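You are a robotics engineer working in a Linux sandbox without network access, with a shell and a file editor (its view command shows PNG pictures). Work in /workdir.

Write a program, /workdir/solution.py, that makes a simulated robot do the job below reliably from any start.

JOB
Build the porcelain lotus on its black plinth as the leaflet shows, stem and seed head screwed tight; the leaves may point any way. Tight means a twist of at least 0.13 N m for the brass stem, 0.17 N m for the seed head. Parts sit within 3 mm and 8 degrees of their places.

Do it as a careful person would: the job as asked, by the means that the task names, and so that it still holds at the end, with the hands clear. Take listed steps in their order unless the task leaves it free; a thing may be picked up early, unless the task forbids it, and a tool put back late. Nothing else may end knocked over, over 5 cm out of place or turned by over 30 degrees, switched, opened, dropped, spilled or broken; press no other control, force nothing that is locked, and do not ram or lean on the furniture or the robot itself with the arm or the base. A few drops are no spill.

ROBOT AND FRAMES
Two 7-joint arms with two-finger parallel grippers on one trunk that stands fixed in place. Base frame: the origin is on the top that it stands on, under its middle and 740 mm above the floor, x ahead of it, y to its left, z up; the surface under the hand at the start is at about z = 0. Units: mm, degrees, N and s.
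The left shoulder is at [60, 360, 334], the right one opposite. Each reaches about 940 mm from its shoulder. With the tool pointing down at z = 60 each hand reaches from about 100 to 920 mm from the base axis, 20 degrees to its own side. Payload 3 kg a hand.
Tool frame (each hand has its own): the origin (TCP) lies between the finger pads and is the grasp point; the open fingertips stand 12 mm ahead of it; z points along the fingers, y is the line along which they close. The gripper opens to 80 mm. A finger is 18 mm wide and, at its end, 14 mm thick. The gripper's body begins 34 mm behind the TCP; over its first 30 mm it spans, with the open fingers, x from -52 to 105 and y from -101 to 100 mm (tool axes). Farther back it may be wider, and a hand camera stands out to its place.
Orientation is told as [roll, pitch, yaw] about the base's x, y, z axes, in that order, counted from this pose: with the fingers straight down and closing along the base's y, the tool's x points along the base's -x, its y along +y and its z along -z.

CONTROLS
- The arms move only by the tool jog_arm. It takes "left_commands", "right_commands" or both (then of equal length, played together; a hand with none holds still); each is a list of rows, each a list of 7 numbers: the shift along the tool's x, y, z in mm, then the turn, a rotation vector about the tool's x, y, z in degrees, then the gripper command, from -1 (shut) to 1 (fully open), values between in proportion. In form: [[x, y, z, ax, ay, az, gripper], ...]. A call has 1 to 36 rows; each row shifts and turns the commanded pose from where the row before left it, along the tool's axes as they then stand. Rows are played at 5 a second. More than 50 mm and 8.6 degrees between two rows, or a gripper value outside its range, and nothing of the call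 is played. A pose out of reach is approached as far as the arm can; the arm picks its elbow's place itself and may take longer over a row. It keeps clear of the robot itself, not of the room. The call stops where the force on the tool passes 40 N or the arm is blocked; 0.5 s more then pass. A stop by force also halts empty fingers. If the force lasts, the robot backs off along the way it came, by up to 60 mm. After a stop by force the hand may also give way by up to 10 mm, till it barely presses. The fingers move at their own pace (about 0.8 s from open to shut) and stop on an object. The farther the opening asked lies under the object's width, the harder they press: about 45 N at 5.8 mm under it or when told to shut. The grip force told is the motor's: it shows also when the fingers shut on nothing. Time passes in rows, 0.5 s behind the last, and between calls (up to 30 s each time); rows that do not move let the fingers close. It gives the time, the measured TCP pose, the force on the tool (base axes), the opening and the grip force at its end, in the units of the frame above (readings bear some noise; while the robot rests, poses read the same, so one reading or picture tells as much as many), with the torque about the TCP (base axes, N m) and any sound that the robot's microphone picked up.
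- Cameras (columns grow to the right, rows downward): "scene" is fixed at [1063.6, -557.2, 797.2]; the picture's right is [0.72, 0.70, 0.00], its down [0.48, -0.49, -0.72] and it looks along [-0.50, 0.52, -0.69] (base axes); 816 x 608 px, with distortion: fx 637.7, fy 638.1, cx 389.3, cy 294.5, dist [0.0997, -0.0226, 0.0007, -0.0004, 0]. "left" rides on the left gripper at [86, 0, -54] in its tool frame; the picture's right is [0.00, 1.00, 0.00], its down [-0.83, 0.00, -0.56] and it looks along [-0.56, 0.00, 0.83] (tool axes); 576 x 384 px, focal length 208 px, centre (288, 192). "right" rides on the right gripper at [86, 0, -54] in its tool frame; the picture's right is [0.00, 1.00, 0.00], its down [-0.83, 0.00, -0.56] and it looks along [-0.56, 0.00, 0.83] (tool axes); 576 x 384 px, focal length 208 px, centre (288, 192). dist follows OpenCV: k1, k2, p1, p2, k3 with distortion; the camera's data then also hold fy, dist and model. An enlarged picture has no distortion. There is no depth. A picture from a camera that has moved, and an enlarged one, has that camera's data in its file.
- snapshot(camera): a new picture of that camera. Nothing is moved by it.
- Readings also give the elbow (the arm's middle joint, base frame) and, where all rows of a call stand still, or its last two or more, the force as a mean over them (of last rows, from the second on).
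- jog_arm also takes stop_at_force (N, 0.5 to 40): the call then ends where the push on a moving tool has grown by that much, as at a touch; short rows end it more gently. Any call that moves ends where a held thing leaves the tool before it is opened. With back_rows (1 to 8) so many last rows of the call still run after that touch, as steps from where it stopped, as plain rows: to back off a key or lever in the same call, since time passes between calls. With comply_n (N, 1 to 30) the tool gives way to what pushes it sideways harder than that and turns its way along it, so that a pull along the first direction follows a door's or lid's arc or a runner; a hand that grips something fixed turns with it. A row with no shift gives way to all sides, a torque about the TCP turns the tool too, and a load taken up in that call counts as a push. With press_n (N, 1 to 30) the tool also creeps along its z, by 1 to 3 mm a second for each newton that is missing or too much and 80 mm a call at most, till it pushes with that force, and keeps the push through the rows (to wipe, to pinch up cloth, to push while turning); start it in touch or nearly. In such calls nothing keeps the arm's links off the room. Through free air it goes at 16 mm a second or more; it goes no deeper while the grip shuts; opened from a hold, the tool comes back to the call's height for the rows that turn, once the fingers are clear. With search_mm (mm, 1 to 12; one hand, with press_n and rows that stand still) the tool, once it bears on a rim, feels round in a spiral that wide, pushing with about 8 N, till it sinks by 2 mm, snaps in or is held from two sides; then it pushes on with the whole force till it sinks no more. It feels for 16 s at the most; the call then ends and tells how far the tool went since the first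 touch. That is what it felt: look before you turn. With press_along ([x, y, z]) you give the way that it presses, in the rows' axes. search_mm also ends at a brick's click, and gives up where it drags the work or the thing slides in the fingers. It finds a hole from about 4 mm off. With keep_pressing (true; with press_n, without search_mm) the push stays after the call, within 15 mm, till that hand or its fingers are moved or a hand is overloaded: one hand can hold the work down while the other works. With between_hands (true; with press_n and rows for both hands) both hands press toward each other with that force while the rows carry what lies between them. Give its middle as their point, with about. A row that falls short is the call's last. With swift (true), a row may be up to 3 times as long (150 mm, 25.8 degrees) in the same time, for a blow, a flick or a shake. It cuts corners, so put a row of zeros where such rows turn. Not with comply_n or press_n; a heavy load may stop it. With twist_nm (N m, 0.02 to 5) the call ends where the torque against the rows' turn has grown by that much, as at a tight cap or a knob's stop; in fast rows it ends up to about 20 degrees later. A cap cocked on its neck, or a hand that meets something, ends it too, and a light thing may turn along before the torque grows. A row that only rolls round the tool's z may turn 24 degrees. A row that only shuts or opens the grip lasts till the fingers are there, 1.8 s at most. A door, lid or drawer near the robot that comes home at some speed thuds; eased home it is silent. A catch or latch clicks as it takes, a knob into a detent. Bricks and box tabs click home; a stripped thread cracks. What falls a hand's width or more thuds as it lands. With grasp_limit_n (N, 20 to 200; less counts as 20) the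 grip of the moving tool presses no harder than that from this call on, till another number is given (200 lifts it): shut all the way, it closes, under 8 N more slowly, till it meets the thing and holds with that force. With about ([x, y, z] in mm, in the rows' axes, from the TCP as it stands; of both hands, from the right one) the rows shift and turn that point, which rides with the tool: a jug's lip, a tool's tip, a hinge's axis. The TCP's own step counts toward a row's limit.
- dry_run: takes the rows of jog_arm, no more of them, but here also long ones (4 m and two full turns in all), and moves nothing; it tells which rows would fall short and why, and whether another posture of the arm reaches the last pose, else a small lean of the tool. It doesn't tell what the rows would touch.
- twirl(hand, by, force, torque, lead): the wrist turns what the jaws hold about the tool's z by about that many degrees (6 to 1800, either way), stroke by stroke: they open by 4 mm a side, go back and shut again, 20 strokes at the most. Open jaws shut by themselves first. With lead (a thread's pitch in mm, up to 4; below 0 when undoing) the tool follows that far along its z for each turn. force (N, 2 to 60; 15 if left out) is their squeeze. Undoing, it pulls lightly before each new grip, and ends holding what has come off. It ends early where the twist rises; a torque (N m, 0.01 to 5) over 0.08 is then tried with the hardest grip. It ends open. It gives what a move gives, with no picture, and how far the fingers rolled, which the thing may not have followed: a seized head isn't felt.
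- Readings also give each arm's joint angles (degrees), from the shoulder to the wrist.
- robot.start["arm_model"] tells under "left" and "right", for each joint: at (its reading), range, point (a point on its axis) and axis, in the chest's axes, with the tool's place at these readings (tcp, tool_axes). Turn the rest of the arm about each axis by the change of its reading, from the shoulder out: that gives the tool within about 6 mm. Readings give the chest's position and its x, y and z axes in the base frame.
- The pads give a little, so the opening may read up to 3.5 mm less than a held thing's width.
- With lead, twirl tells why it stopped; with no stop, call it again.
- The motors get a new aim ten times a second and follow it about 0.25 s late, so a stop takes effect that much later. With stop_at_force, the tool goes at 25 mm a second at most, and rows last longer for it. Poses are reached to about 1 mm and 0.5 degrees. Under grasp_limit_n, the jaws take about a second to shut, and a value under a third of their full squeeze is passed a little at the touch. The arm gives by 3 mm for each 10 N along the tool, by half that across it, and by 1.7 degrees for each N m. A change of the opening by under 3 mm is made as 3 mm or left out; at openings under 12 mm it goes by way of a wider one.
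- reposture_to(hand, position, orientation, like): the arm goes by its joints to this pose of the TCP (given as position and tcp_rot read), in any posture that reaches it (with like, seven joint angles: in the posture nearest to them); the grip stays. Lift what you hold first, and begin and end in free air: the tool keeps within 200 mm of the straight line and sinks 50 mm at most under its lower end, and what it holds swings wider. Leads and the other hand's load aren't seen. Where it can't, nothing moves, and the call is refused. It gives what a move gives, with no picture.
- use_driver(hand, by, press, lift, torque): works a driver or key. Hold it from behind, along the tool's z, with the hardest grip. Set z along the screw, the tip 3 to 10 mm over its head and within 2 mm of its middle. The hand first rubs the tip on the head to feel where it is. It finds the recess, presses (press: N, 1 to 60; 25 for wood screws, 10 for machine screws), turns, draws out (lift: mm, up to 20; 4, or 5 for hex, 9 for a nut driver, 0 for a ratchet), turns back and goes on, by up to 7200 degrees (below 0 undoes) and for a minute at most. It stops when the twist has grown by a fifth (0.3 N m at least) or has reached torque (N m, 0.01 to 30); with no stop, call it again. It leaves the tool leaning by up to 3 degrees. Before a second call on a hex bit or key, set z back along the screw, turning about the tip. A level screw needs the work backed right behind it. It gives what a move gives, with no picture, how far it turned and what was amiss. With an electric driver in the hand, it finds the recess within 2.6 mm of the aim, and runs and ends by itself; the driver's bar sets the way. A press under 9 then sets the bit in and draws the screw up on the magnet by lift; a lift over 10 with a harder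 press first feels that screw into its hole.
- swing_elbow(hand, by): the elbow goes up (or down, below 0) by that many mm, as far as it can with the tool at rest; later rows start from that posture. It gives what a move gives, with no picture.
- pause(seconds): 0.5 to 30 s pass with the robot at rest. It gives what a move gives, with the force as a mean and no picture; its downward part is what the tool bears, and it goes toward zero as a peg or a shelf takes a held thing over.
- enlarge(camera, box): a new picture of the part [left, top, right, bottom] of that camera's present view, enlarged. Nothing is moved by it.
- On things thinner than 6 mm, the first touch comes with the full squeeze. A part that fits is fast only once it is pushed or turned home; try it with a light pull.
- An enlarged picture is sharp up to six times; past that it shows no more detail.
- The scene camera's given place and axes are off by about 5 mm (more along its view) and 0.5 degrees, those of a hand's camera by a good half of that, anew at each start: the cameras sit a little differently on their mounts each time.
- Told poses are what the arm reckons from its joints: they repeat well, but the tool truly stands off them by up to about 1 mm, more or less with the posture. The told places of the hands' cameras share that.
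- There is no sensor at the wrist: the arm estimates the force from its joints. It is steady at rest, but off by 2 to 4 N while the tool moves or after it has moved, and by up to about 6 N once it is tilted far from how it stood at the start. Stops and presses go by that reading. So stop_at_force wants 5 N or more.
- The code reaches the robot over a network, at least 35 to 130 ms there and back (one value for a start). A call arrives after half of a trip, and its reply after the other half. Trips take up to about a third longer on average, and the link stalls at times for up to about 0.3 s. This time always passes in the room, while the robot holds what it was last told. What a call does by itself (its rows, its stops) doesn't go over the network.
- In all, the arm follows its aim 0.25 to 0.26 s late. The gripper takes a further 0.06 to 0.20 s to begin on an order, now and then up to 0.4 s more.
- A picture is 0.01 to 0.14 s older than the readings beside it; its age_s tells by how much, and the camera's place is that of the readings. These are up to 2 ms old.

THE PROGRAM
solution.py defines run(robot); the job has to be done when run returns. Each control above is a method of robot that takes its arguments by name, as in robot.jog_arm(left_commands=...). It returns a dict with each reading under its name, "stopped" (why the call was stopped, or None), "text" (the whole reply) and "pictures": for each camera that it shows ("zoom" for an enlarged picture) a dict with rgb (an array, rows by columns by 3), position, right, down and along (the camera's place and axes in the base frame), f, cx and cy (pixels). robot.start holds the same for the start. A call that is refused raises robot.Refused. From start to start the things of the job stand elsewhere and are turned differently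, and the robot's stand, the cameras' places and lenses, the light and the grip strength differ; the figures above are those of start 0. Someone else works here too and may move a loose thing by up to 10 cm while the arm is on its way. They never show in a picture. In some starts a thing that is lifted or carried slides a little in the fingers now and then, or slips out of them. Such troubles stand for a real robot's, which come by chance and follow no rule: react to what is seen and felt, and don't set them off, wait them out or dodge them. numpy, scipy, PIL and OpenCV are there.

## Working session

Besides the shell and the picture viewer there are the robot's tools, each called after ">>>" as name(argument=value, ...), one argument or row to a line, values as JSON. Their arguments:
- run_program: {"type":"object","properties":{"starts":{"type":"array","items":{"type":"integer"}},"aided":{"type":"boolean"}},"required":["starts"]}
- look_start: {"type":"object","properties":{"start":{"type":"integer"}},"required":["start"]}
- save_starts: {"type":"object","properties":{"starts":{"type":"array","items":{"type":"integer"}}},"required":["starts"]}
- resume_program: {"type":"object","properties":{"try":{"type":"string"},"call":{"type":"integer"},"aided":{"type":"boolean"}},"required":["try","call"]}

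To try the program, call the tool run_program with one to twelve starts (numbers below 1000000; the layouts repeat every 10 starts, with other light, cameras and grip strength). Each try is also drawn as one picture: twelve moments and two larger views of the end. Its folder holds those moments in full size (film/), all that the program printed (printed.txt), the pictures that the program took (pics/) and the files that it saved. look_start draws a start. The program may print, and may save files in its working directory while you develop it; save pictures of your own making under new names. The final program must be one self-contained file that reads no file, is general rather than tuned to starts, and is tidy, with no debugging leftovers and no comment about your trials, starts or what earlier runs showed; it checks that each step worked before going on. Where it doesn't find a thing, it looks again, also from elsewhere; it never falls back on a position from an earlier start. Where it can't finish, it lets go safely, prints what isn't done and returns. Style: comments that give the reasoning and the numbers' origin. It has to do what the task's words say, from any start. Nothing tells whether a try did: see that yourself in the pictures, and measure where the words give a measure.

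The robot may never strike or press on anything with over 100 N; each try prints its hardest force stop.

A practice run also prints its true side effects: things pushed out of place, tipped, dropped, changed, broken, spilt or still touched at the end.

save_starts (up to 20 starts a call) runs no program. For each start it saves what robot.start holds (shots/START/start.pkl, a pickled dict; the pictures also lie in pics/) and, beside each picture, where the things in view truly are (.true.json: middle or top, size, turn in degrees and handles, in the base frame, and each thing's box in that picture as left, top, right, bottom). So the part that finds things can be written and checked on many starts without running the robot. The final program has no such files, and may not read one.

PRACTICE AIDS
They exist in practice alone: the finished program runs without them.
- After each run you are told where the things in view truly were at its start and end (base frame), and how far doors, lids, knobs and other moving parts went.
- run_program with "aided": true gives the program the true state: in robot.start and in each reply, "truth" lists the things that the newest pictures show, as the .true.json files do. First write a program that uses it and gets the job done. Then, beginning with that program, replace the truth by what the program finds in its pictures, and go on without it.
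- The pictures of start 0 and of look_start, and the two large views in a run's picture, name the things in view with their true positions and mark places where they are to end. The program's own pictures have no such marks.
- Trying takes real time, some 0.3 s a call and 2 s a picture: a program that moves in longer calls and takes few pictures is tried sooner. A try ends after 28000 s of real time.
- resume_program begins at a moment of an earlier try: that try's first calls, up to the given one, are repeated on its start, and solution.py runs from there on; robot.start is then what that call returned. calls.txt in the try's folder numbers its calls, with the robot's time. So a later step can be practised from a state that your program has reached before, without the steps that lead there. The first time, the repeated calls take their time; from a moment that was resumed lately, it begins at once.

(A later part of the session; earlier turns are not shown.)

```bash
cd /workdir/work; sed -n 420,900p ../solution.py
```

```text
        return Part(self.kind, self.at(self.kind.top), self.axes @ turn([1, 0, 0], 180))

    def moved(self, p, R):
        return Part(self.kind, p + R @ self.place, R @ self.axes)

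    def seen_from(self, p, R):
        return self.moved(-R.T @ p, R.T)

    def score(self, views):
        return scores(self.kind.shape, views, self.place[None], self.axes[None], 0.3)[0]


# ---------------------------------------------------------------- finding them

LEVEL, FLAT = np.eye(3)[None], np.eye(3)[:2]      # the one upright pose; the two level directions
SURE = 0.36                                       # a part that is there scores 0.45 to 0.9, a wrong guess about 0.25


def grid(*axes):
    return np.stack(np.meshgrid(*axes, indexing='ij'), -1).reshape(-1, len(axes)).astype(float)


def steps(limit, step):
    return np.arange(-limit, limit + step / 2, step)


def log_colour(rgb):
    red, green, blue = np.moveaxis(np.log(rgb + 4), -1, 0)
    return np.stack([red - green, blue - green, green], -1)


def table_colour(view):
    """The bare table is the brighter half of what lies in front of the robot. Colours are told
    against it, which takes out the light's strength and the camera's cast."""
    pixels = view.project(grid(np.arange(330, 690, 8), steps(550, 8), [0]))
    colours = log_colour(view.sample(view.rgb, pixels[view.inside(pixels) & (pixels[:, 1] < FINGER_ROW)]))
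    return np.median(colours[colours[:, 2] > np.percentile(colours[:, 2], 55)], axis=0)


def classify(colours):
    """Index of the nearest colour of the palette; brightness counts little, as shade changes it."""
    weights = np.float32([1, 1, 0.25])
    palette = np.float32(PALETTE) * weights
    return ((palette ** 2).sum(1) - 2 * (colours * weights) @ palette.T).argmin(-1)


def share(mask, inner, outer):
    """How much of the ring between these radii (mm) is filled, on a map of 2 mm cells."""
    r = np.hypot(*np.meshgrid(*[steps(2 * int(outer / 2), 2)] * 2))
    kernel = np.float32((r >= inner) & (r <= outer))
    return cv2.filter2D(np.float32(mask), -1, kernel / kernel.sum())


FINGER_ROW = 244        # the open fingers begin below this row of a hand camera's whole picture


class Survey:
    """A whole picture, sorted by colour: where parts may lie, and what is in a hand's way."""

    def __init__(self, view):
        self.view, self.table = view, table_colour(view)
        self.labels = np.uint8(classify(log_colour(view.rgb) - self.table))
        self.labels[FINGER_ROW:] = 0
        self.leaflet, self.edges = self.blank_leaflet(), []
        xs, ys = np.arange(120, 720, 2), view.eye[1] + steps(420, 2)
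        ys = ys[abs(ys) < 585]      # the table ends at about x = 712 and y = 600
        self.cells = grid(xs, ys, [20]).reshape(len(xs), len(ys), 3)        # at a part's mid height

    def blank_leaflet(self):
        """The leaflet is the long white patch that runs out of the picture's top. Its drawings
        would pass for parts, so it is blanked. Gives points of its foot."""
        white = cv2.morphologyEx(np.uint8(self.labels == PALETTE.index(WIDEST.colour)), cv2.MORPH_CLOSE, np.ones((3, 3)))
        for outline in cv2.findContours(white, cv2.RETR_EXTERNAL, cv2.CHAIN_APPROX_SIMPLE)[0]:
            rim = self.view.onto(outline[:, 0], 0)
            if outline[:, 0, 1].min() == 0 and np.ptp(rim[:, 1]) > 190:
                cv2.fillConvexPoly(self.labels, cv2.convexHull(outline), 0)
                return rim[rim[:, 0] > rim[:, 0].max() - 40]

    def look_up(self, image, points):
        return cv2.remap(image, np.float32(self.view.project(points)), None, cv2.INTER_NEAREST)

    def spots(self, kind):
        """Merit and place of where such a part may be: a disc of its size full of its colour,
        with little of that colour around it."""
        if kind is STEM:
            return self.rods()
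        own = np.float32(self.labels == PALETTE.index(kind.colour))
        like = np.float32(np.isin(self.labels, GREENS)) if kind is BEAD else own
        merit = (share(self.look_up((own + like) / 2, self.cells), 0, kind.size)
                 - share(self.look_up(like, self.cells), kind.size + 4, 1.2 * kind.size + 8))
        return [(merit[at], self.cells[at][None]) for at in self.peaks(merit, max(kind.size, 16))]

    def rods(self):
        """Merit and ends of thin brass lines as long as the stem, upright or lying."""
        own = np.float32(self.labels == PALETTE.index(STEM.colour))
        lines = [(70 * UP, UP)] + [(-8 * UP, heading(a)) for a in range(0, 180, 6)]        # middle, direction
        filled = [np.mean([self.look_up(own, self.cells + middle + t * way) for t in steps(84, 21)], axis=0)
                  for middle, way in lines]
        merits = np.array([share(line, 0, 2) - share(line, 12, 16) for line in filled])
        merits[0] *= 1.3        # seen from aside, an upright line also passes for a lying one
        found = []
        for at in self.peaks(merits.max(0), 60):
            middle, way = lines[merits[:, at[0], at[1]].argmax()]
            found.append((merits.max(0)[at], self.cells[at] + middle + np.outer([-90, 90], way)))
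        return found

    def peaks(self, merit, apart):
        merit, found = merit.copy(), []
        while merit.max() > 0.25 and len(found) < 5:
            found.append(np.unravel_index(merit.argmax(), merit.shape))
            merit[np.linalg.norm(self.cells - self.cells[found[-1]], axis=-1) < apart] = 0
        return found

    def note_edges(self, views, part):
        """A board may have the table's colour, but enlarged views show its straight edges."""
        middle, turns = part.at(part.kind.height / 2) * [1, 1, 0], spins(360, 3)
        places = (middle + np.arange(11, 33.0)[:, None, None] * turns[:, :, 0]).reshape(-1, 3)
        turns = np.tile(turns, (22, 1, 1))
        merits = scores(line([0, -30, BOARD], [0, 30, BOARD], 24), views, places, turns, 1)
        self.edges = [(places[i], turns[i, :, 0]) for i in np.argsort(-merits)[:6] if merits[i] > 0.45]      # grain: 0.4

    def from_leaflet(self, points):
        """How far these points are from the leaflet, which leans back at 55 degrees."""
        if self.leaflet is None:
            return np.full(points.shape[:-1], np.inf)
        before = (points - self.leaflet[:, 0].max() * np.eye(3)[0]) @ turn([0, 1, 0], 55) @ UP
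        beside = np.maximum(self.leaflet[:, 1].min() - points[..., 1], points[..., 1] - self.leaflet[:, 1].max())
        return np.where(np.minimum(before, beside) > 0, np.hypot(before, beside), np.maximum(before, beside))

    def crowding(self, points, target):
        """For each row of points, how deep they reach into things other than the target. A point
        can be inside a thing only if it shows on its patch of colour and lies under its top."""
        tops = cv2.medianBlur(TOPS[self.labels], 3)
        outline = self.view.project(np.vstack([target.points, target.points * [1, 1, 0] + BOARD * UP]))
        own = cv2.fillConvexPoly(np.zeros_like(self.labels), cv2.convexHull(np.int32(outline)), 1)
        tops[cv2.dilate(own, np.ones((5, 5))) > 0] = 0
        depth = sum(weight * np.maximum(self.look_up(cv2.dilate(tops, np.ones((size, size))), points) - points[..., 2], 0)
                    for size, weight in ((3, 1.0), (11, 0.1)))      # touching counts more than coming close
        depth += np.maximum(14 - self.from_leaflet(points), 0)
        for place, outward in self.edges:
            depth += ((points - place) @ outward > -2) * np.maximum(BOARD + 3 - points[..., 2], 0)
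        return depth.sum(-1)


def best_pose(shape, views, places, turns, slack):
    """The best of these poses; places and turns are paired as numpy broadcasts them."""
    places, turns = np.broadcast_arrays(np.asarray(places)[..., None], turns)
    places, turns = places[..., 0].reshape(-1, 3), turns.reshape(-1, 3, 3)
    best = np.concatenate([scores(shape, views, places[i:i + 2000], turns[i:i + 2000], slack)
                           for i in range(0, len(places), 2000)]).argmax()
    return places[best], turns[best]


def leanings(limit, step):
    """Rotations that lean the z axis every way, by up to `limit` degrees."""
    leans = grid(steps(limit, step), steps(limit, step), [0])
    return turn(leans[np.linalg.norm(leans, axis=1) <= limit + 1], 1)


def spins(period, step):
    return turn(grid([0], [0], np.arange(0, max(period, 1), step)), 1)


def dark_spots(view, near, within):
    """Pixels that may be a hub's bore: much darker than the ring around them."""
    scale, grey = view.pixels_per_mm(near), view.even.sum(2)
    depth = cv2.GaussianBlur(grey, (0, 0), 6 * scale) / (cv2.GaussianBlur(grey, (0, 0), 2 * scale) + 0.15)
    rows, columns = np.nonzero((depth == cv2.dilate(depth, np.ones((15, 15)))) & (depth > 1.15))
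    spots = np.column_stack([columns, rows])[np.argsort(-depth[rows, columns])]
    return spots[np.linalg.norm(spots - view.project(near), axis=1) < within * scale][:4]


def patches(mask, view, near, size):
    """The middles of the patches of about this size and place; larger ones have run together with others."""
    outlines = cv2.findContours(cv2.medianBlur(np.uint8(mask), 7), cv2.RETR_EXTERNAL, cv2.CHAIN_APPROX_SIMPLE)[0]
    radius = size * view.pixels_per_mm(near)
    moments = [cv2.moments(cv2.convexHull(outline)) for outline in outlines]
    middles = [np.array([m['m10'], m['m01']]) / m['m00'] for m in moments if 0.5 < m['m00'] / radius ** 2 < 10]
    return [middle for middle in middles if np.linalg.norm(middle - view.project(near)) < 3.5 * radius]


def patch_middle(kind, views, near, table):
    """The middle of a small part, from its patch of colour in two views. Their told places
    disagree by a millimetre or two, too much for so small a thing, so they are moved to agree."""
    rays = {}
    for view in views:
        labels = classify(log_colour(cv2.blur(view.rgb, (5, 5))) - table)
        middles = (patches(np.isin(labels, GREENS) & (kind is BEAD), view, near, kind.size)
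                   or patches(labels == PALETTE.index(kind.colour), view, near, kind.size))
        if middles:
            ray = view.onto(min(middles, key=lambda m: np.linalg.norm(m - view.project(near))), 0) - view.eye
            rays[view] = np.eye(3) - np.outer(ray, ray) / (ray @ ray)       # takes out what runs along the ray
    middle = np.linalg.solve(sum(rays.values(), 1e-3 * np.eye(3)),
                             sum((across @ view.eye for view, across in rays.items()), 1e-3 * near))
    for view, across in rays.items():
        view.eye[0] += np.clip(across @ (middle - view.eye), -1.5, 1.5)[0] * (kind is BEAD)
    return middle


def first_guesses(kind, views, spot, table):
    """Rough poses of a loose part near this spot."""
    near = spot.mean(0)
    if kind is STEM:
        # On the rim of its foot, its peg holds it at about 15 degrees. The survey then takes it
        # for upright or for lying, and the foot may be anywhere along that line.
        along = np.unique((near + np.outer(steps(0.7, 0.175), spot[1] - spot[0])) * [1, 1, 0], axis=0)
        feet = along[:, None] + grid(steps(15, 3), steps(15, 3), [BOARD + 3])
        yield best_pose(kind.shape[::2], views, feet.reshape(-1, 1, 3), spins(360, 4) @ turn([0, 1, 0], 15.5), 2)
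    if kind is STEM and np.ptp(spot[:, 2]) > 0:     # upright; the survey tells its distance only to 40 mm
        places = near * [1, 1, 0] + grid(steps(42, 1.5), steps(42, 1.5), [0, BOARD, PLINTH_TOP])
        yield best_pose(kind.shape, views, places, LEVEL, 1)
    elif kind is STEM:
        for foot, tip in (spot, spot[::-1]):
            axes, turns = righting(UP, tip - foot), righting(UP, tip - foot) @ leanings(12, 3)
            middles = near + grid(steps(6, 3), steps(6, 3), steps(24, 4)) @ axes.T
            yield best_pose(kind.shape[::2], views, middles[:, None] - 90 * turns[:, :, 2], turns, 2)
    elif kind in (BEAD, SEED_HEAD):
        middle = patch_middle(kind, views, near, table) * [1, 1, 0]
        for tilt, lift in RESTS[kind]:
            turns = spins(360 * (tilt % 180 > 0), 7.5) @ turn([0, 1, 0], tilt)
            places = middle + grid(steps(3, 1), steps(3, 1), [lift, BOARD + lift])[:, None]
            place, axes = best_pose(POD if kind is SEED_HEAD else kind.shape, views,
                                    places - 0.55 * kind.top * turns[:, :, 2] * [1, 1, 0], turns, 1)
            yield best_pose(kind.shape, views, place, axes @ spins(kind.period, 5), 1)
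    else:
        for pixel in dark_spots(views[0], near, kind.reach - kind.size + 25 + np.ptp(spot[:, 1]) / 2):
            tops = views[0].onto(pixel, near[2] + np.arange(-12.0, 50.0, 2.0))
            top, axes = best_pose(hub(0), views, tops[:, None], leanings(45, 15), 1.5)
            top, axes = refine(hub(0), views, top, axes, np.eye(3), axes.T[:2], (2, 1.5, 1))
            if scores(hub(0), views, top[None], axes[None], 0.5)[0] > 0.3:
                leans = leanings(27, 9 if kind in LEAVES else 4.5) @ axes
                turns = (leans[:, None] @ spins(kind.period, 3)).reshape(-1, 3, 3)
                yield best_pose(kind.shape[::2], views, top - kind.height * turns[:, :, 2], turns, 2)


def colour_fits(part, view, table):
    """Whether the part has its kind's colour. A leaf's hub and stalk fit either leaf, so its blade
    must be green up to the rim. These hubs look much like beads, so a bead must stand clear of green."""
    def colours(pixels):
        return log_colour(view.sample(view.rgb, pixels)) - table

    def filled(points, labels):
        return np.isin(classify(colours(view.project(points))), labels).mean()

    kind, around = part.kind, np.array([heading(a) for a in range(0, 360, 10)])
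    if kind is STEM:
        return filled(np.linspace(part.at(20), part.at(170)), PALETTE.index(kind.colour)) > 0.25    # the rest may gleam
    if kind in LEAVES:
        rim = 0.85 * kind.size * around + [kind.reach - kind.size, 0, 11]
        return filled(part.place + rim @ part.axes.T, GREENS) > 0.6
    pixels = trace(kind.shape, view, part.place[None], part.axes[None])[0][0]
    middle = view.project(part.at(9)) if kind is BEAD else pixels.mean(0)
    seen = PALETTE[classify(np.median(colours(middle + 0.85 * (pixels - middle)), axis=0))]
    if kind is BEAD:
        return seen in (BEAD.colour, SEPALS.colour) and filled(part.at(9) + 20 * around, GREENS) < 0.4
    return seen == kind.colour or (kind in RINGS and part.score([view]) > 0.62)      # glare may bleach its petals


def fitted(kind, views, place, axes):
    """The part, fitted freely from this rough pose."""
    return Part(kind, *refine(kind.shape, views, place, axes, np.eye(3), axes.T[:3 if kind.period else 2]))


def rested(part, views):
    """The free fit scatters by 3 mm in height and some degrees in tilt. So the part is taken to
    stand or lie flat on the table or on a board, unless that fits clearly worse."""
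    kind, axis = part.kind, part.axes[:, 2]
    tilt, lift = min(RESTS[kind], key=lambda rest: abs(rest[0] - part.tilt))
    axes = righting(axis, turn(heading(np.degrees(np.arctan2(axis[1], axis[0])) + 90), tilt) @ UP) @ part.axes
    place = part.at(kind.height) - kind.height * axes[:, 2]
    for z in np.array([0, BOARD, PLINTH_TOP]) + lift:
        if abs(place[2] - z) < 4.5:
            place[2] = z
    flat = Part(kind, *refine(kind.shape, views, place, axes, FLAT, UP if kind.period or tilt else ()))
    slight = np.linalg.norm(axes[:, 2] - part.axes[:, 2]) * max(kind.reach, kind.top) < 3.5
    return flat if slight or flat.score(views) > part.score(views) - 0.05 else part


def recognise(kind, views, spot, table):
    """Score and pose of such a part near this spot, from two enlarged views."""
    parts = [rested(fitted(kind, views, *guess), views) for guess in first_guesses(kind, views, spot, table)]
    found = [(part.score(views), part) for part in parts if colour_fits(part, views[0], table)]
    return max(found, key=lambda pair: pair[0], default=(0, None))


def from_near_by(view, part):
    """The part in a close, slanting view. Only this tells for sure which way a bead lies."""
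    kind, lying = part.kind, part.tilt > 60
    open_to_doubt = lying and kind is BEAD
    turns = spins(360 * open_to_doubt, 7.5) @ part.axes @ spins(kind.period * lying, 4)
    middle = part.at(kind.top / 2)
    lifts = [0, 9 - middle[2], BOARD + 9 - middle[2]] if open_to_doubt else [0]        # on the table or on a board
    middles = middle + grid(steps(4, 1), steps(4, 1), np.unique(np.round(lifts, 1)))
    guess = best_pose(kind.shape, [view], middles[:, None] - kind.top / 2 * turns[:, :, 2], turns, 1)
    return Part(kind, *refine(kind.shape, [view], *guess, FLAT, UP if kind.period or lying else ()))


def rings_from_above(view, kinds, top):
    """The rings of a stack whose hubs end about at `top`, lowest first. Of the lower ones only the
    tips show, so each is looked for right under the one above it."""
    rings = []
    for kind in reversed(kinds):
        spread = steps(0 if rings else 6, 1.5)
        places = top - kind.height * UP + grid(spread, spread, [0])[:, None]
        guess = best_pose(kind.rim, [view], places, spins(kind.period, 2), 1.2)
        top, axes = refine(kind.rim, [view], *guess, FLAT, UP)
        if not rings and scores(kind.rim, [view], top[None], axes[None], 0.3)[0] < SURE:
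            break
        rings.insert(0, Part(kind, top, axes))
    return rings


def part_in_hand(view, was, R):
    """Score and pose of a held part, which may have slid along the pads, swung about the line
    between them, or turned. A ring's petals are modelled only to 2 mm, so they tell just its turn.
    Its hub alone gives no distance, but it lies in the pads' groove and can only slide down."""
    kind, up = was.kind, was.axes[:, 2]
    if kind in BOWLS and up @ R[:, 0] < -0.2:       # it leans away from the camera, and the near petal hides its hub
        places = was.place + np.outer(np.arange(-7, 3), up)
        guess = best_pose(kind.rim, [view], places[:, None], was.axes @ spins(kind.period, 2), 1.5)
        place, axes = refine(kind.rim, [view], *guess, up, up)
        return scores(kind.rim, [view], place[None], axes[None], 0.3)[0], Part(kind, place, axes)
    core = HUB_TOP if kind in (SEPALS, *RINGS) else kind.shape - kind.height * np.eye(13)[2]      # origin at the top
    ways = np.array([up] if kind in (SEPALS, *BOWLS) else [up, np.cross(R[:, 1], up)])
    tops = was.at(kind.height) + grid(np.arange(-9, 3.5, 0.75), steps(4.5, 0.75))[:, :len(ways)] @ ways
    fits = []
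    for swings, doubt in ((steps(0, 1), 0), (steps(20, 5), 0.08)):       # swung far, a round top looks the same again
        turns = turn(np.outer(swings, R[:, 1]), 1) @ was.axes
        top, axes = best_pose(core, [view], np.unique(tops, axis=0)[:, None], turns, 0.7)
        top, axes = refine(core, [view], top, axes, ways, R[:, 1], (1, 1, 0.6, 0.6, 0.4))
        fits.append((scores(core, [view], top[None], axes[None], 0.3)[0] - doubt, top - kind.height * axes[:, 2], axes))
    score, place, axes = max(fits, key=lambda fit: fit[0])
    if kind.period:
        place, axes = best_pose(kind.shape, [view], place, axes @ spins(kind.period, 2), 1.5)
        place, axes = refine(kind.shape, [view], place, axes, (), axes[:, 2])
    return score, Part(kind, place, axes)


def stem_in_hand(view, was, p, R):
    """The held stem. Along the fingers it lies in the pads' groove; across them it may lie anywhere.
    The camera tells its slide only to 3 mm, so a smaller change than twice that is not believed."""
    length, swings = (p - was.place) @ was.axes[:, 2], turn(np.outer(steps(8, 0.4), R[:, 1]), 1) @ was.axes
    across = abs(was.axes[:, 2] @ R[:, 2]) < 0.5
    pivot = was.at(length) if across else p
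    places = pivot - (length + np.arange(-9, 33.0))[:, None, None] * swings[:, :, 2]
    slid = np.linalg.norm(best_pose(STEM.shape[::2], [view], places, swings, 1.2)[0] - pivot)
    length = slid if abs(slid - length) > 6 else length
    shape = STEM.shape - length * np.eye(13)[2]         # with its origin between the pads
    pivots = pivot + np.outer(steps(4 * across, 1), R[:, 2])[:, None]
    guess = best_pose(shape, [view], pivots, swings, 1)
    pivot, axes = refine(shape, [view], *guess, R[:, 2] if across else (), was.axes.T[:2])
    stem = Part(STEM, pivot - length * axes[:, 2], axes)
    return stem.score([view]), stem


# ---------------------------------------------------------------- a hand with its camera

class Setback(Exception):
    """A step did not work."""


class OutOfReach(Setback):
    """A straight move ran into the arm's own limits."""


def hand_points(opening):
    """Points that fill the hand (tool frame), from boxes measured on its pictures."""
    w = opening / 2
    boxes = [((-9, 9), (w, w + 14), (-10, 9)), ((-9, 9), (w + 4, w + 28), (-35, -10)),      # finger
             ((-18, 18), (0, 101), (-107, -35)), ((-52, -18), (0, 17), (-81, -44)),         # palm, box on its back
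             ((-40, 40), (0, 40), (-200, -107)), ((80, 108), (0, 13), (-80, -50))]          # wrist, camera
    stalk = np.linspace([29, 0, -88], [80, 0, -67], 20)
    half = np.vstack([stalk] + [grid(*[np.linspace(a, b, int((b - a) / 6) + 2) for a, b in box]) for box in boxes])
    return np.vstack([half, half * [1, -1, 1]])


TRAVEL = 255.0      # TCP height that carries any part over the stem's tip (211) and the stem over any part
LOOKOUTS = [(500, 330, 470, 22), (400, 330, 430, 34), (600, 330, 380, 16), (480, 520, 400, 22), (480, 150, 400, 22)]


def aloft(point):
    return point + max(TRAVEL - point[2], 0) * UP


class Hand(Arm):
    """A lookout is a camera place (x, y on the hand's own side, z) and the hand's pitch. The
    first one shows that whole side of the table and is out of the other hand's way."""

    def __init__(self, robot, name):
        super().__init__(robot, name)
        self.mount = np.zeros(6)
        self.held = self.source = None      # the part in the tool's frame; the grasp that picked it up
        self.outward = np.zeros(3)          # the way out from under the flower
        told = View(robot.start['pictures'][name], self.mount)
        self.lens_place, self.lens_axes = self.R.T @ (told.eye - self.p), self.R.T @ told.axes
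        self.f, self.centre = told.f, told.centre

    def play(self, rows, **options):
        complete = super().play(rows, **options)
        if self.held and (self.width < 3 or 'left the tool' in (self.reply['stopped'] or '')):
            kind, self.held = self.held.kind, None
            raise Setback(f'the {kind.name} slipped out')
        return complete

    def move(self, *poses, **options):
        """As go, but it has to arrive. After a press, or with the arm folded up, a call may end short."""
        for _ in range(3):
            if not self.go(*poses, **options) and 'force' in self.reply['stopped']:
                break
            if np.linalg.norm(self.p - poses[-1][0]) < 4:
                return
            if not self.reply['stopped']:
                poses = poses[-1:]
        if 'out of reach' in self.reply['text']:
            raise OutOfReach(f'the {self.name} arm is at its limits')
        raise Setback(f'the {self.name} hand did not get through: {self.reply["stopped"]}')

    def escape(self, *poses, **options):
        """As move, on the way up and out. An arm that is too folded up for that goes by its joints."""
        try:
            self.move(*poses, **options)
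        except OutOfReach:
            if self.p[2] < 110:     # it may sink by 50 mm on the way, and parts stand up to 53 mm high
                raise
            self.unwind()

    def unwind(self):
        """To the first lookout, in a posture like the one that the arm was handed over in."""
        x, y, z, pitch = LOOKOUTS[0]
        place = self.camera_at(np.array([x, y * self.side, z]), pitch)[0]
        self.read(self.robot.reposture_to(hand=self.name, position=place.tolist(), orientation=[0, pitch, 0],
                                          like=self.easy_joints))

    def camera_at(self, place, pitch):
        R = attitude(0, pitch)
        return place - R @ self.lens_place, R

    def to_lookout(self, lookout=LOOKOUTS[0]):
        x, y, z, pitch = lookout
        pose = self.camera_at(np.array([x, y * self.side, z]), pitch)
        if np.linalg.norm(pose[0] - self.p) > 5:
            self.opening = 80.0
            self.escape(pose)
        if lookout is LOOKOUTS[0] and abs(self.joints[2]) > 45:     # the elbow has strayed; the forearm would sweep low
            self.unwind()

    def picture(self, box=None):
        """The camera's picture, whole or enlarged. Its told place gives the tool's pose anew."""
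        time.sleep(0.4)         # the arm still creeps when a move returns
        if box is None:
            picture = self.robot.snapshot(camera=self.name)['pictures'][self.name]
        else:
            picture = self.robot.enlarge(camera=self.name, box=[int(v) for v in box])['pictures']['zoom']
        self.R = np.column_stack([picture['right'], picture['down'], picture['along']]) @ self.lens_axes.T
        self.p = picture['position'] - self.R @ self.lens_place
        return picture

    def calibrate(self):
        """The camera sits a few mm off its told place, which is more than a bore forgives."""
        for lookout in LOOKOUTS:
            self.to_lookout(lookout)
            self.mount, score = mount_error(self.picture([144, 192, 432, 384]), self.p, self.R, self.opening)
            if score > 0.6:
                return
        raise Setback(f'the {self.name} camera does not show its fingers')

    def survey(self):
        return Survey(View(self.picture(), self.mount))

    def zoom(self, points, margin):
        """An enlarged view of these points and so many mm around them."""
        around = np.reshape(points, (-1, 1, 3)) + margin * np.vstack([np.eye(3), -np.eye(3)])
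        q = ((around.reshape(-1, 3) - self.p) @ self.R - self.lens_place) @ self.lens_axes - self.mount[:3]
        pixels = self.centre + self.f * q[:, :2] / np.maximum(q[:, 2:], 1)
        low, high = pixels.min(0), pixels.max(0)
        half = np.clip(np.ceil(max((high - low) / [6, 4])), 16, 96) * np.array([3, 2])      # from 1 to 6 times
        middle = np.clip(np.round((low + high) / 2), half, [576, 384] - half)
        return View(self.picture([*(middle - half), *(middle + half)]), self.mount)

    def stereo(self, points, margin):
        """Two views from 140 mm apart, with the fingers at travelling height. The arm cannot fold
```

```bash
cd /workdir/work; sed -n 900,1270p ../solution.py
```

```text
        """Two views from 140 mm apart, with the fingers at travelling height. The arm cannot fold
        to bring the camera nearer than x = 340, nor stretch it more than 620 mm from the shoulder."""
        x, y, z = points.mean(0)
        views, pitch = [], np.interp(x, [290, 390], [45, 20])
        for dy in (70, -70) if self.p[1] > y else (-70, 70):
            ahead = self.shoulder[0] + np.sqrt(620 ** 2 - min(abs(y + dy - self.shoulder[1]), 550) ** 2)
            self.move(self.camera_at(np.array([np.clip(x - 50, 340, ahead), y + dy, max(TRAVEL + 95, z + 210)]), pitch))
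            views.append(self.zoom(points, margin))
        return views

    def come_down(self, p, R, outward=np.zeros(3)):
        """From travelling height to this pose, straight down at `outward` from it and then inward."""
        self.move((aloft(p + outward), R))
        self.outward = outward
        self.move((p + outward, R), (p, R), step=25)

    def rise(self):
        """Up to travelling height."""
        clear, self.outward = self.p + self.outward, np.zeros(3)
        if self.p[2] < TRAVEL - 5:
            self.escape((clear, self.R), (aloft(clear), self.R))

    def let_go(self):
        """Opens a little and draws back along the fingers. Opened by 6 mm, they may wedge in a bowl."""
        gap, self.held = 4 if self.held and self.held.kind in BOWLS else 8, None
        self.grip(self.width + gap)
        self.escape((self.p - 40 * self.R[:, 2], self.R), step=25)
        self.rise()

    def swivel(self, centre, degrees, advance=0.0):
        """Turns clockwise (from above) about the upright through centre, sinking by advance."""
        fractions = np.linspace(0, 1, int(abs(degrees) / 7.5) + 2)[1:]
        return self.go(*[(centre + turn(UP, -f * degrees) @ (self.p - centre) - f * advance * UP,
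                          turn(UP, -f * degrees) @ self.R) for f in fractions])

    def look_in_hand(self):
        """Finds how the held part sits now: it may have slid or turned between the pads."""
        kind = self.held.kind
        shown = Part(LEAF_HUB if kind in LEAVES else kind, self.held.place, self.held.axes)     # the palm hides the blade
        view = self.zoom(shown.moved(self.p, self.R).points, 8)
        was = shown.moved(self.p, self.R)
        score, part = stem_in_hand(view, was, self.p, self.R) if kind is STEM else part_in_hand(view, was, self.R)
        if score < 0.75 * SURE:        # the hand hides some of it
            raise Setback(f'the {kind.name} cannot be made out in the hand')
        self.held = Part(kind, part.place, part.axes).seen_from(self.p, self.R)

    def look_at(self, near):
        """The stem or the seed head between the open fingers. The stem's thread would mislead the
        fit from here, so it is left out, and the stem's height is taken as given."""
        kind, view = ROD if near.kind is STEM else near.kind, self.zoom(near.points, 8)
        places = near.place + grid(steps(9, 1), steps(9, 1), [0])[:, None]
        place, axes = best_pose(kind.shape[::2], [view], places, spins(kind.period, 4), 1.2)
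        part = Part(kind, *refine(kind.shape, [view], place, axes, *((FLAT, ()) if kind is ROD else (np.eye(3), UP))))
        if part.score([view]) < SURE:
            raise Setback(f'the {kind.name} is no longer where it was')
        return Part(near.kind, part.place, part.axes)

    def centre_on(self, near):
        """As look_at. A single look is about 1 mm off, enough to rock the plinth when the hand
        turns about that point; two from opposite sides cancel that."""
        self.go((self.look_at(near).place * [1, 1, 0] + self.p[2] * UP, self.R))
        self.roll(180)
        opposite = self.look_at(near)
        self.roll(-180)
        part = self.look_at(near)
        return Part(part.kind, (part.place + opposite.place) / 2, part.axes)

    @property
    def pitch_needed(self):
        """The hand's pitch at which the held part stands upright."""
        return np.degrees(np.arctan2(self.held.axes[0, 2], -self.held.axes[2, 2]))

    def upright(self, yaw):
        """Tool axes near this yaw that hold the part upright."""
        axis = self.held.axes[:, 2]
        if axis[2] < -np.cos(np.radians(1.5)):      # within what the fit can tell
            return attitude(yaw)
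        R = attitude(yaw, self.pitch_needed)
        return righting(R @ axis, UP) @ R


# ---------------------------------------------------------------- the job

@dataclass
class Grip:
    height: float           # of the TCP over the part's underside; the fingertips stay off its petals or stalk
    pitches: tuple          # of the hand against the part's axis, best first
    width: float            # what the jaws read on it
    opening: float          # for the approach
    force: float = 200      # no limit


PUSH = 22       # N on the plinth, which then bears more twist than the pads can give
FIRM = 32       # N; the pads then slip on the stem's foot or the seed head at about twice the twist asked for
# At a pitch of 40 degrees the stem passes the palm, so low parts can be brought near their seats.
GRIPS = {STEM: Grip(155, (0, 40), 8, 30), BEAD: Grip(17.5, (40, 25, 0), 17, 32),
         LARGE_LEAF: Grip(17.5, (40, 25, 0), 17, 32), SMALL_LEAF: Grip(17.5, (40, 25, 0), 17, 32),
         SEPALS: Grip(17.5, (0, 20, 40), 17, 26), WIDEST: Grip(20, (0, 14, -22), 17, 25),
         WIDE: Grip(20.5, (0, 14, -22), 17, 25), NARROW: Grip(22.5, (0, 14, -22), 17, 24),
         SMALLEST: Grip(26, (0, 20, 45), 57, 70, 20),       # too tight for fingers inside: by two opposite tips
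         SEED_HEAD: Grip(24, (0, 40, -22), 26, 40, FIRM)}

ORDER = (STEM, BEAD, LARGE_LEAF, BEAD, SMALL_LEAF, BEAD, SEPALS, WIDEST, WIDE, NARROW, SMALLEST, SEED_HEAD)
PETAL_YAWS = {SEPALS: 90, WIDEST: 0, WIDE: 22.5, NARROW: 90, SMALLEST: 0}      # the leaflet's view from above
DRAG = {SEPALS: 1, WIDEST: 2, WIDE: 3, NARROW: 4, SMALLEST: 5}      # degrees that the seed head takes them along
# To turn a seated ring: the opening, the TCP's place beyond and over a petal's tip, and the pitch. The fingertips
# have to stay above the tips of the ring below, and low down the camera has to lean away from the stem.
NUDGES = {SEPALS: (27, -4, -3, 22), WIDEST: (17, 2, -3, 22), WIDE: (13, 2, 0.5, 0), NARROW: (13, 2, 1.5, 0),
          SMALLEST: (70, 0, 5.5, 0)}
TURNS, LEAD = {STEM: 4, SEED_HEAD: 6}, 1.25        # from resting on the thread to its stop; M8
FIRST_TURN = 45     # degrees that make a thread catch, so that the part can be let go
TIP_TOP = PLINTH_TOP + STEM_LENGTH
SHOULDER = TIP_TOP - 13.5       # where the thread ends and the full rod begins
PECKS = [0.75 * np.sqrt(k) * heading(137.5 * k) for k in range(20)]     # a sunflower's spiral, 1.3 mm apart


class Lotus:
    """The work in progress: where the plinth stands and what is on it."""

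    def __init__(self, robot):
        self.hands = [Hand(robot, 'right'), Hand(robot, 'left')]
        self.plinth, self.stack = None, []      # the stack lists the parts that sit
        self.mishaps = Setback, robot.Refused

    def other(self, hand):
        return self.hands[hand is self.hands[0]]

    @property
    def level(self):
        """The height at which the next part belongs."""
        return PLINTH_TOP + sum(part.kind.height for part in self.stack)

    def wanted_yaw(self, kind):
        """The leaves point ahead, which leaves both sides free for a hand to hold the plinth."""
        return 0 if kind in LEAVES else wrap(self.plinth.yaw, 90) + PETAL_YAWS[kind] + DRAG[kind]

    def in_flower(self, points):
        """How many of these points come within 12 mm of the stem or of a part on it."""
        near, z = np.zeros(points.shape[:-1], bool), points[..., 2]
        for part in self.stack:
            kind, base = part.kind, part.place[2]
            radius = kind.size if kind in LEAVES else kind.reach
            middle = self.plinth.place + (kind.reach - radius) * heading(part.yaw)
            within = np.hypot(points[..., 0] - middle[0], points[..., 1] - middle[1]) < radius + 12
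            near |= within & (z > base - 12) & (z < base + kind.top + 12)
        return near.sum()

    # ------------------------------------------------ finding

    def fit_plinth(self, view, near):
        """Updates the plinth's pose from a view from the side, where the flower hides little of it."""
        places = near * [1, 1, 0] + grid(steps(33, 3), steps(33, 3), [0])[:, None]
        guesses = [best_pose(PLINTH.shape[::2], [view], places, spins(90, 4), 2.5)]
        if self.plinth:
            guesses.append((self.plinth.place, self.plinth.axes))
        fits = [Part(PLINTH, *refine(PLINTH.shape, [view], *guess, FLAT, UP, (4, 3, 2, 1.5, 1, 1))) for guess in guesses]
        plinth = max(fits, key=lambda fit: fit.score([view]))
        if plinth.score([view]) > 0.42:     # with one side right it scores 0.35, with two hidden 0.45
            self.plinth = plinth
        return self.plinth is plinth

    def find_plinth(self, hand, survey):
        return any(self.fit_plinth(hand.zoom(spot, 110), spot[0]) for _, spot in survey.spots(PLINTH)[:2])

    def surveys(self, lookout):
        """What both hands see from this lookout."""
        for hand in self.hands:
            hand.to_lookout()
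        surveys = {}
        for hand in self.hands:
            hand.to_lookout(lookout)
            surveys[hand] = hand.survey()
        return surveys

    def find(self, kind):
        """Such a part, the hand on its side, and that hand's survey."""
        for lookout in LOOKOUTS:
            surveys = self.surveys(lookout)
            if lookout is LOOKOUTS[0] or self.plinth is None:
                any(self.find_plinth(*pair) for pair in surveys.items())
            if self.plinth is None:
                continue
            spots = [(merit, spot, hand) for hand in self.hands for merit, spot in surveys[hand].spots(kind)
                     if (spot.mean(0) - self.plinth.place)[1] * hand.side > -20
                     and not self.on_flower(spot[0], surveys[hand].view.eye)]
            if kind in PETAL_YAWS:          # having slipped out, it may lie on the flower
                across = self.plinth.at(self.level + 22) + [[0, -45, 0], [0, 45, 0]]
                spots.append((0, across, self.hands[LOOKOUTS.index(lookout) % 2]))
            for _, spot, hand in sorted(spots, key=lambda found: -found[0]):
                self.other(hand).to_lookout()
                views = hand.stereo(spot, kind.reach + 22 - 0.5 * kind.size * (kind in LEAVES) + 16 * (kind is STEM))
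                score, part = recognise(kind, views, spot, surveys[hand].table)
                if score > SURE and (np.hypot(*(part.place - self.plinth.place)[:2]) > 12 or part.place[2] > self.level):
                    surveys[hand].note_edges(views, part)
                    return hand, part, surveys[hand]
        raise Setback(f'no {kind.name} is to be seen')

    def on_flower(self, spot, eye):
        """Whether the line of sight to this spot passes the parts that are on the stem."""
        sight = np.linspace(spot, eye, 60)
        sight = sight[sight[:, 2] < self.level]
        return len(self.stack) > 1 and np.hypot(*(sight - self.plinth.place)[:, :2].T).min() < 30

    # ------------------------------------------------ picking up

    def grasps(self, part):
        """TCP poses that hold the part so that it can go on the stem, each with a cost."""
        grip, kind = GRIPS[part.kind], part.kind
        facing = np.degrees(np.arctan2(*-part.axes[1::-1, 2]))      # the yaw at which its top is toward the camera
        if kind is SEED_HEAD and part.tilt > 135:       # only to set it aside
            return [(0, part.at(10.5), attitude(yaw, 45)) for yaw in range(0, 360, 10)]
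        if kind in (BEAD, SEED_HEAD) and part.tilt > 60:
            # The seed head is taken aslant, so that the hand clears the petals once it is upright. Along
            # a board's edge or close to the robot, only a grip that serves to set it aside may be left.
            ways = [(0, 0, 0), (0, 180, 0)] if kind is BEAD else [(0, 0, 68 - part.tilt), (0, 180, 40)]
            ways += [(250 + pitch, way, pitch) for way, pitch in [(0, 45), (180, 45), *product((90, 270), (0, 25, 45))]]
            along = {0: 22 if kind is SEED_HEAD else kind.top / 2, 90: kind.top / 2}
            return [(cost, part.at(along[way % 180]) + max(4.5, pitch / 6) * UP, attitude(facing + way, pitch))
                    for cost, way, pitch in ways]       # raised, so that the fingertips stay off the table
        if kind is STEM and part.tilt > 60:
            R = righting(-heading(facing), part.axes[:, 2]) @ attitude(facing)
            return [(abs(length - 95), part.at(length) - 4 * R[:, 2], R) for length in (95, 80, 110)]
        yaws = (part.yaw + steps(30, 10) if kind in LEAVES else           # the blade lies under the hand
                part.yaw + np.arange(30, 360, 60) if kind is SMALLEST else np.arange(0, 360, 10))
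        return [(100 * rank + 0.6 * abs(yaw - part.yaw) * (kind in LEAVES),
                 part.at(grip.height + 0.1 * abs(pitch) * (kind in PETAL_YAWS)),
                 righting(UP, part.axes[:, 2]) @ attitude(yaw, pitch))
                for rank, pitch in enumerate(grip.pitches) for yaw in yaws]

    def choose_grasp(self, hand, part, survey, avoid):
        """The grasp in reach whose way in and out is the clearest, with the wrist well inside its
        range. Near the flower that way may have to pass outward of it. The costs are weighed so
        that 100 is worth going to the next best pitch; `avoid` lists the grasps that have failed."""
        points, choices = hand_points(GRIPS[part.kind].opening), []
        radial = (part.at(part.kind.height) - self.plinth.place) * [1, 1, 0]
        distance = np.linalg.norm(radial)
        outs = [0 * UP] + [way * radial / distance for way in (55, 110) if self.stack and 12 < distance < 190]
        for (cost, p, R), out in product(self.grasps(part), outs):
            back, lifts = -60 * R[:, 2], out + np.outer([14, 70, 130], UP)
            body = p + np.array([0 * UP, back / 3, back, back + out, *lifts])[:, None] + points @ R.T
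            yaw, lean = hand.split(R)
            bearing = np.degrees(np.arctan2(*(p - hand.shoulder)[1::-1]))
            wrists = hand.wrists(np.vstack([p, np.linspace(p + back + out, aloft(p + back + out), 5)]), R)
            spans = np.linalg.norm(wrists - hand.shoulder, axis=1)
            cost += 100 * max(abs(yaw - bearing + 45 * hand.side) - 140, 0)            # joint 7: 164 either way
            cost += 100 * max(spans.max() - 680, 0) + 3 * max(235 - spans.min(), 0)    # stretched at 720, folded at 212
            cost += 20 * max(150 - np.linalg.norm(wrists - self.plinth.at(190), axis=1).min(), 0) * bool(self.stack)
            cost += 30 * max(105 - survey.from_leaflet(wrists).min(), 0)               # the forearm's end is that bulky
            cost += 3 * survey.crowding(body[:5], part).sum() + 0.2 * abs(yaw - 0.8 * lean[1] * hand.side)
            cost += 50 * self.in_flower(body) + 200 * self.in_flower(part.points + lifts[:, None]) + np.linalg.norm(out)
            cost += 300 * sum(abs(wrap(yaw - tried)) < 25 and np.linalg.norm(p - where) < 30 for where, tried in avoid)
            choices.append((cost, p, R, out))
        for _, p, R, out in sorted(choices, key=lambda choice: choice[0])[:60]:
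            before = p - 60 * R[:, 2]
            if hand.reaches((aloft(before + out), R), (before + out, R), (p, R), (aloft(p + out), R)):
                return p, R, out
        raise Setback(f'the {part.kind.name} is out of reach')

    def line_up(self, hand, part, survey, avoid):
        """Brings the open hand before the part and looks again: someone may have moved it meanwhile."""
        hand.opening, tried = GRIPS[part.kind].opening, list(avoid)
        for _ in range(3):
            hand.rise()
            p, R, out = self.choose_grasp(hand, part, survey, tried)
            avoid.append((p, hand.split(R)[0]))
            hand.come_down(p - 60 * R[:, 2], R, out)
            view = hand.zoom(part.points, 10)
            seen = from_near_by(view, part)
            if seen.score([view]) < SURE:
                break
            if seen.axes[:, 2] @ part.axes[:, 2] < 0 and part.kind is BEAD:
                seen = seen.reversed()
            if seen.axes[:, 2] @ part.axes[:, 2] > np.cos(np.radians(6)):
                turned = righting(part.axes[:, 2], seen.axes[:, 2])
                return seen, seen.place + turned @ (p - part.place), turned @ R
            part = seen
        raise Setback(f'the {part.kind.name} is no longer where it was')

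    def pick_up(self, hand, part, survey, avoid):
        """The last 35 mm are felt for, and the opening tells whether the jaws have the part."""
        kind, grip = part.kind, GRIPS[part.kind]
        seen, p, R = self.line_up(hand, part, survey, avoid)
        hand.move((p - 35 * R[:, 2], R))
        if not (hand.go((p - 3 * R[:, 2], R), stop_at_force=10) and hand.settle(p, R)):
            if kind is not STEM or seen.tilt < 60 or np.linalg.norm(hand.p - p) > BOARD + 4:
                hand.go((p - 60 * R[:, 2], R), step=20)
                raise Setback(f'something is in the way to the {kind.name}')
            seen.place = seen.place + (hand.p - p) @ R[:, 2] * R[:, 2]      # the fingertips have met what the rod lies on

        hand.grip(0, grasp_limit_n=grip.force)
        if kind in BOWLS:       # nearly shut, the fingers reach deeper into it and get more of the hub
            hand.grip(hand.width + 3.5)
            hand.go((hand.p + (grip.height - 17) * R[:, 2], R), stop_at_force=6)
            hand.grip(0)
        if abs(hand.width - grip.width) > 4:
            hand.let_go()
            raise Setback(f'the jaws did not close on the {kind.name}')
        if kind is BEAD and seen.axes[:, 2] @ R[:, 0] < -0.5:
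            seen = seen.reversed()
        hand.held, hand.source = seen.seen_from(hand.p, hand.R), (hand.p, hand.R, hand.outward)
        hand.held.place[1] -= hand.held.at(-hand.held.place @ hand.held.axes[:, 2])[1]      # the jaws centre it
        hand.move((hand.p + 14 * UP, hand.R), step=10)
        hand.rise()
        if abs(hand.held.axes[1, 2]) > 0.7 or abs(hand.pitch_needed) > 100:
            avoid.clear()       # it will lie differently
            self.set_aside(hand, seen, survey)
            raise Setback(f'the {kind.name} lay awkwardly')

    def put_back(self, hand):
        """Sets the held part down where it came from; the stem, whose peg is hard to meet, on the plinth."""
        p, R, out = hand.source
        if hand.held.kind is STEM:
            R = self.threading_axes(hand)
            p = self.plinth.at(PLINTH_TOP - 5) + [0, 33 * hand.side, 0] - R @ hand.held.place
        hand.rise()
        hand.come_down(p + (14 if out.any() else 35) * UP, R, out)
        for _ in range(3):
            if hand.go((p, R), stop_at_force=7) or 'blocked' not in hand.reply['stopped']:
                break
        hand.let_go()

    def set_aside(self, hand, part, survey):
        """Lays a part down in the open, where it can be gripped as it has to go on. The hand
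        cannot turn it right over, so what was upside down is laid on its side."""
        places = grid(np.arange(460, 581, 20), hand.side * np.arange(240, 381, 20), [BOARD + 3])
        crowding = survey.crowding(places[:, None] + grid(steps(54, 6), steps(54, 6), [0]), part)
        hand.source = places[crowding.argmin()], hand.source[1] @ turn([0, 1, 0], -70 * (part.tilt > 135)), 0 * UP
        self.put_back(hand)

    # ------------------------------------------------ threading

    def threading_axes(self, hand):
        """Tool axes that hold the part upright and turned as it is to sit. A leaning hand comes from its own side."""
        kind = hand.held.kind
        yaw = 0.8 * hand.pitch_needed * hand.side + FIRST_TURN / 2 * (kind in TURNS)
        if kind in LEAVES or kind in PETAL_YAWS:
            yaw += wrap(self.wanted_yaw(kind) - hand.held.moved(0, hand.upright(yaw)).yaw, kind.period)
        return hand.upright(yaw)

    def aim(self, hand):
        """The tool pose that would stand the held part, as it sits now, on the table under the post."""
        hand.look_in_hand()
        R = self.threading_axes(hand)
        return self.plinth.place - R @ hand.held.place, R

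    def sight_post(self, hand):
        """The foot of the upright through the stud or the stem's tip, as this hand sees it."""
        shape, base = (TIP, PLINTH_TOP * UP) if self.stack else (STUD, 0 * UP)
        view = hand.zoom(self.plinth.place + base + shape[0, 2] * UP, 22)
        places = self.plinth.place + base + grid(steps(8, 0.8), steps(8, 0.8), [0])
        place, axes = refine(shape, [view], *best_pose(shape, [view], places, LEVEL, 0.7), FLAT, reaches=(1, 1, 0.6, 0.4))
        if scores(shape, [view], place[None], LEVEL, 0.3)[0] > SURE:
            return place - base

    def approach(self, hand, top):
        """Looks at the post from 60 mm aside, where the held part does not hide it, then hovers over it."""
        for lookout in LOOKOUTS:
            R = self.threading_axes(hand)
            yaw, stem = hand.split(R)[0], hand.held.kind is STEM
            across = stem and hand.pitch_needed > 60        # then the rod runs under the camera
            aside = self.plinth.place + 60 * heading(yaw + 40 * across)
            steep = attitude(yaw, np.clip(hand.pitch_needed, 0, 40))
            over = top + 12 + 12 * stem                     # the stem may have slid a long way
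            hand.move((aloft(aside), steep), (aside + over * UP - R @ hand.held.place, steep), step=35)
            post = self.sight_post(hand)
            if post is not None:
                self.plinth.place = post
                p, R = self.aim(hand)
                hand.move((p + (top + 12) * UP, R))
                return
            hand.rise()         # the plinth may have been moved
```

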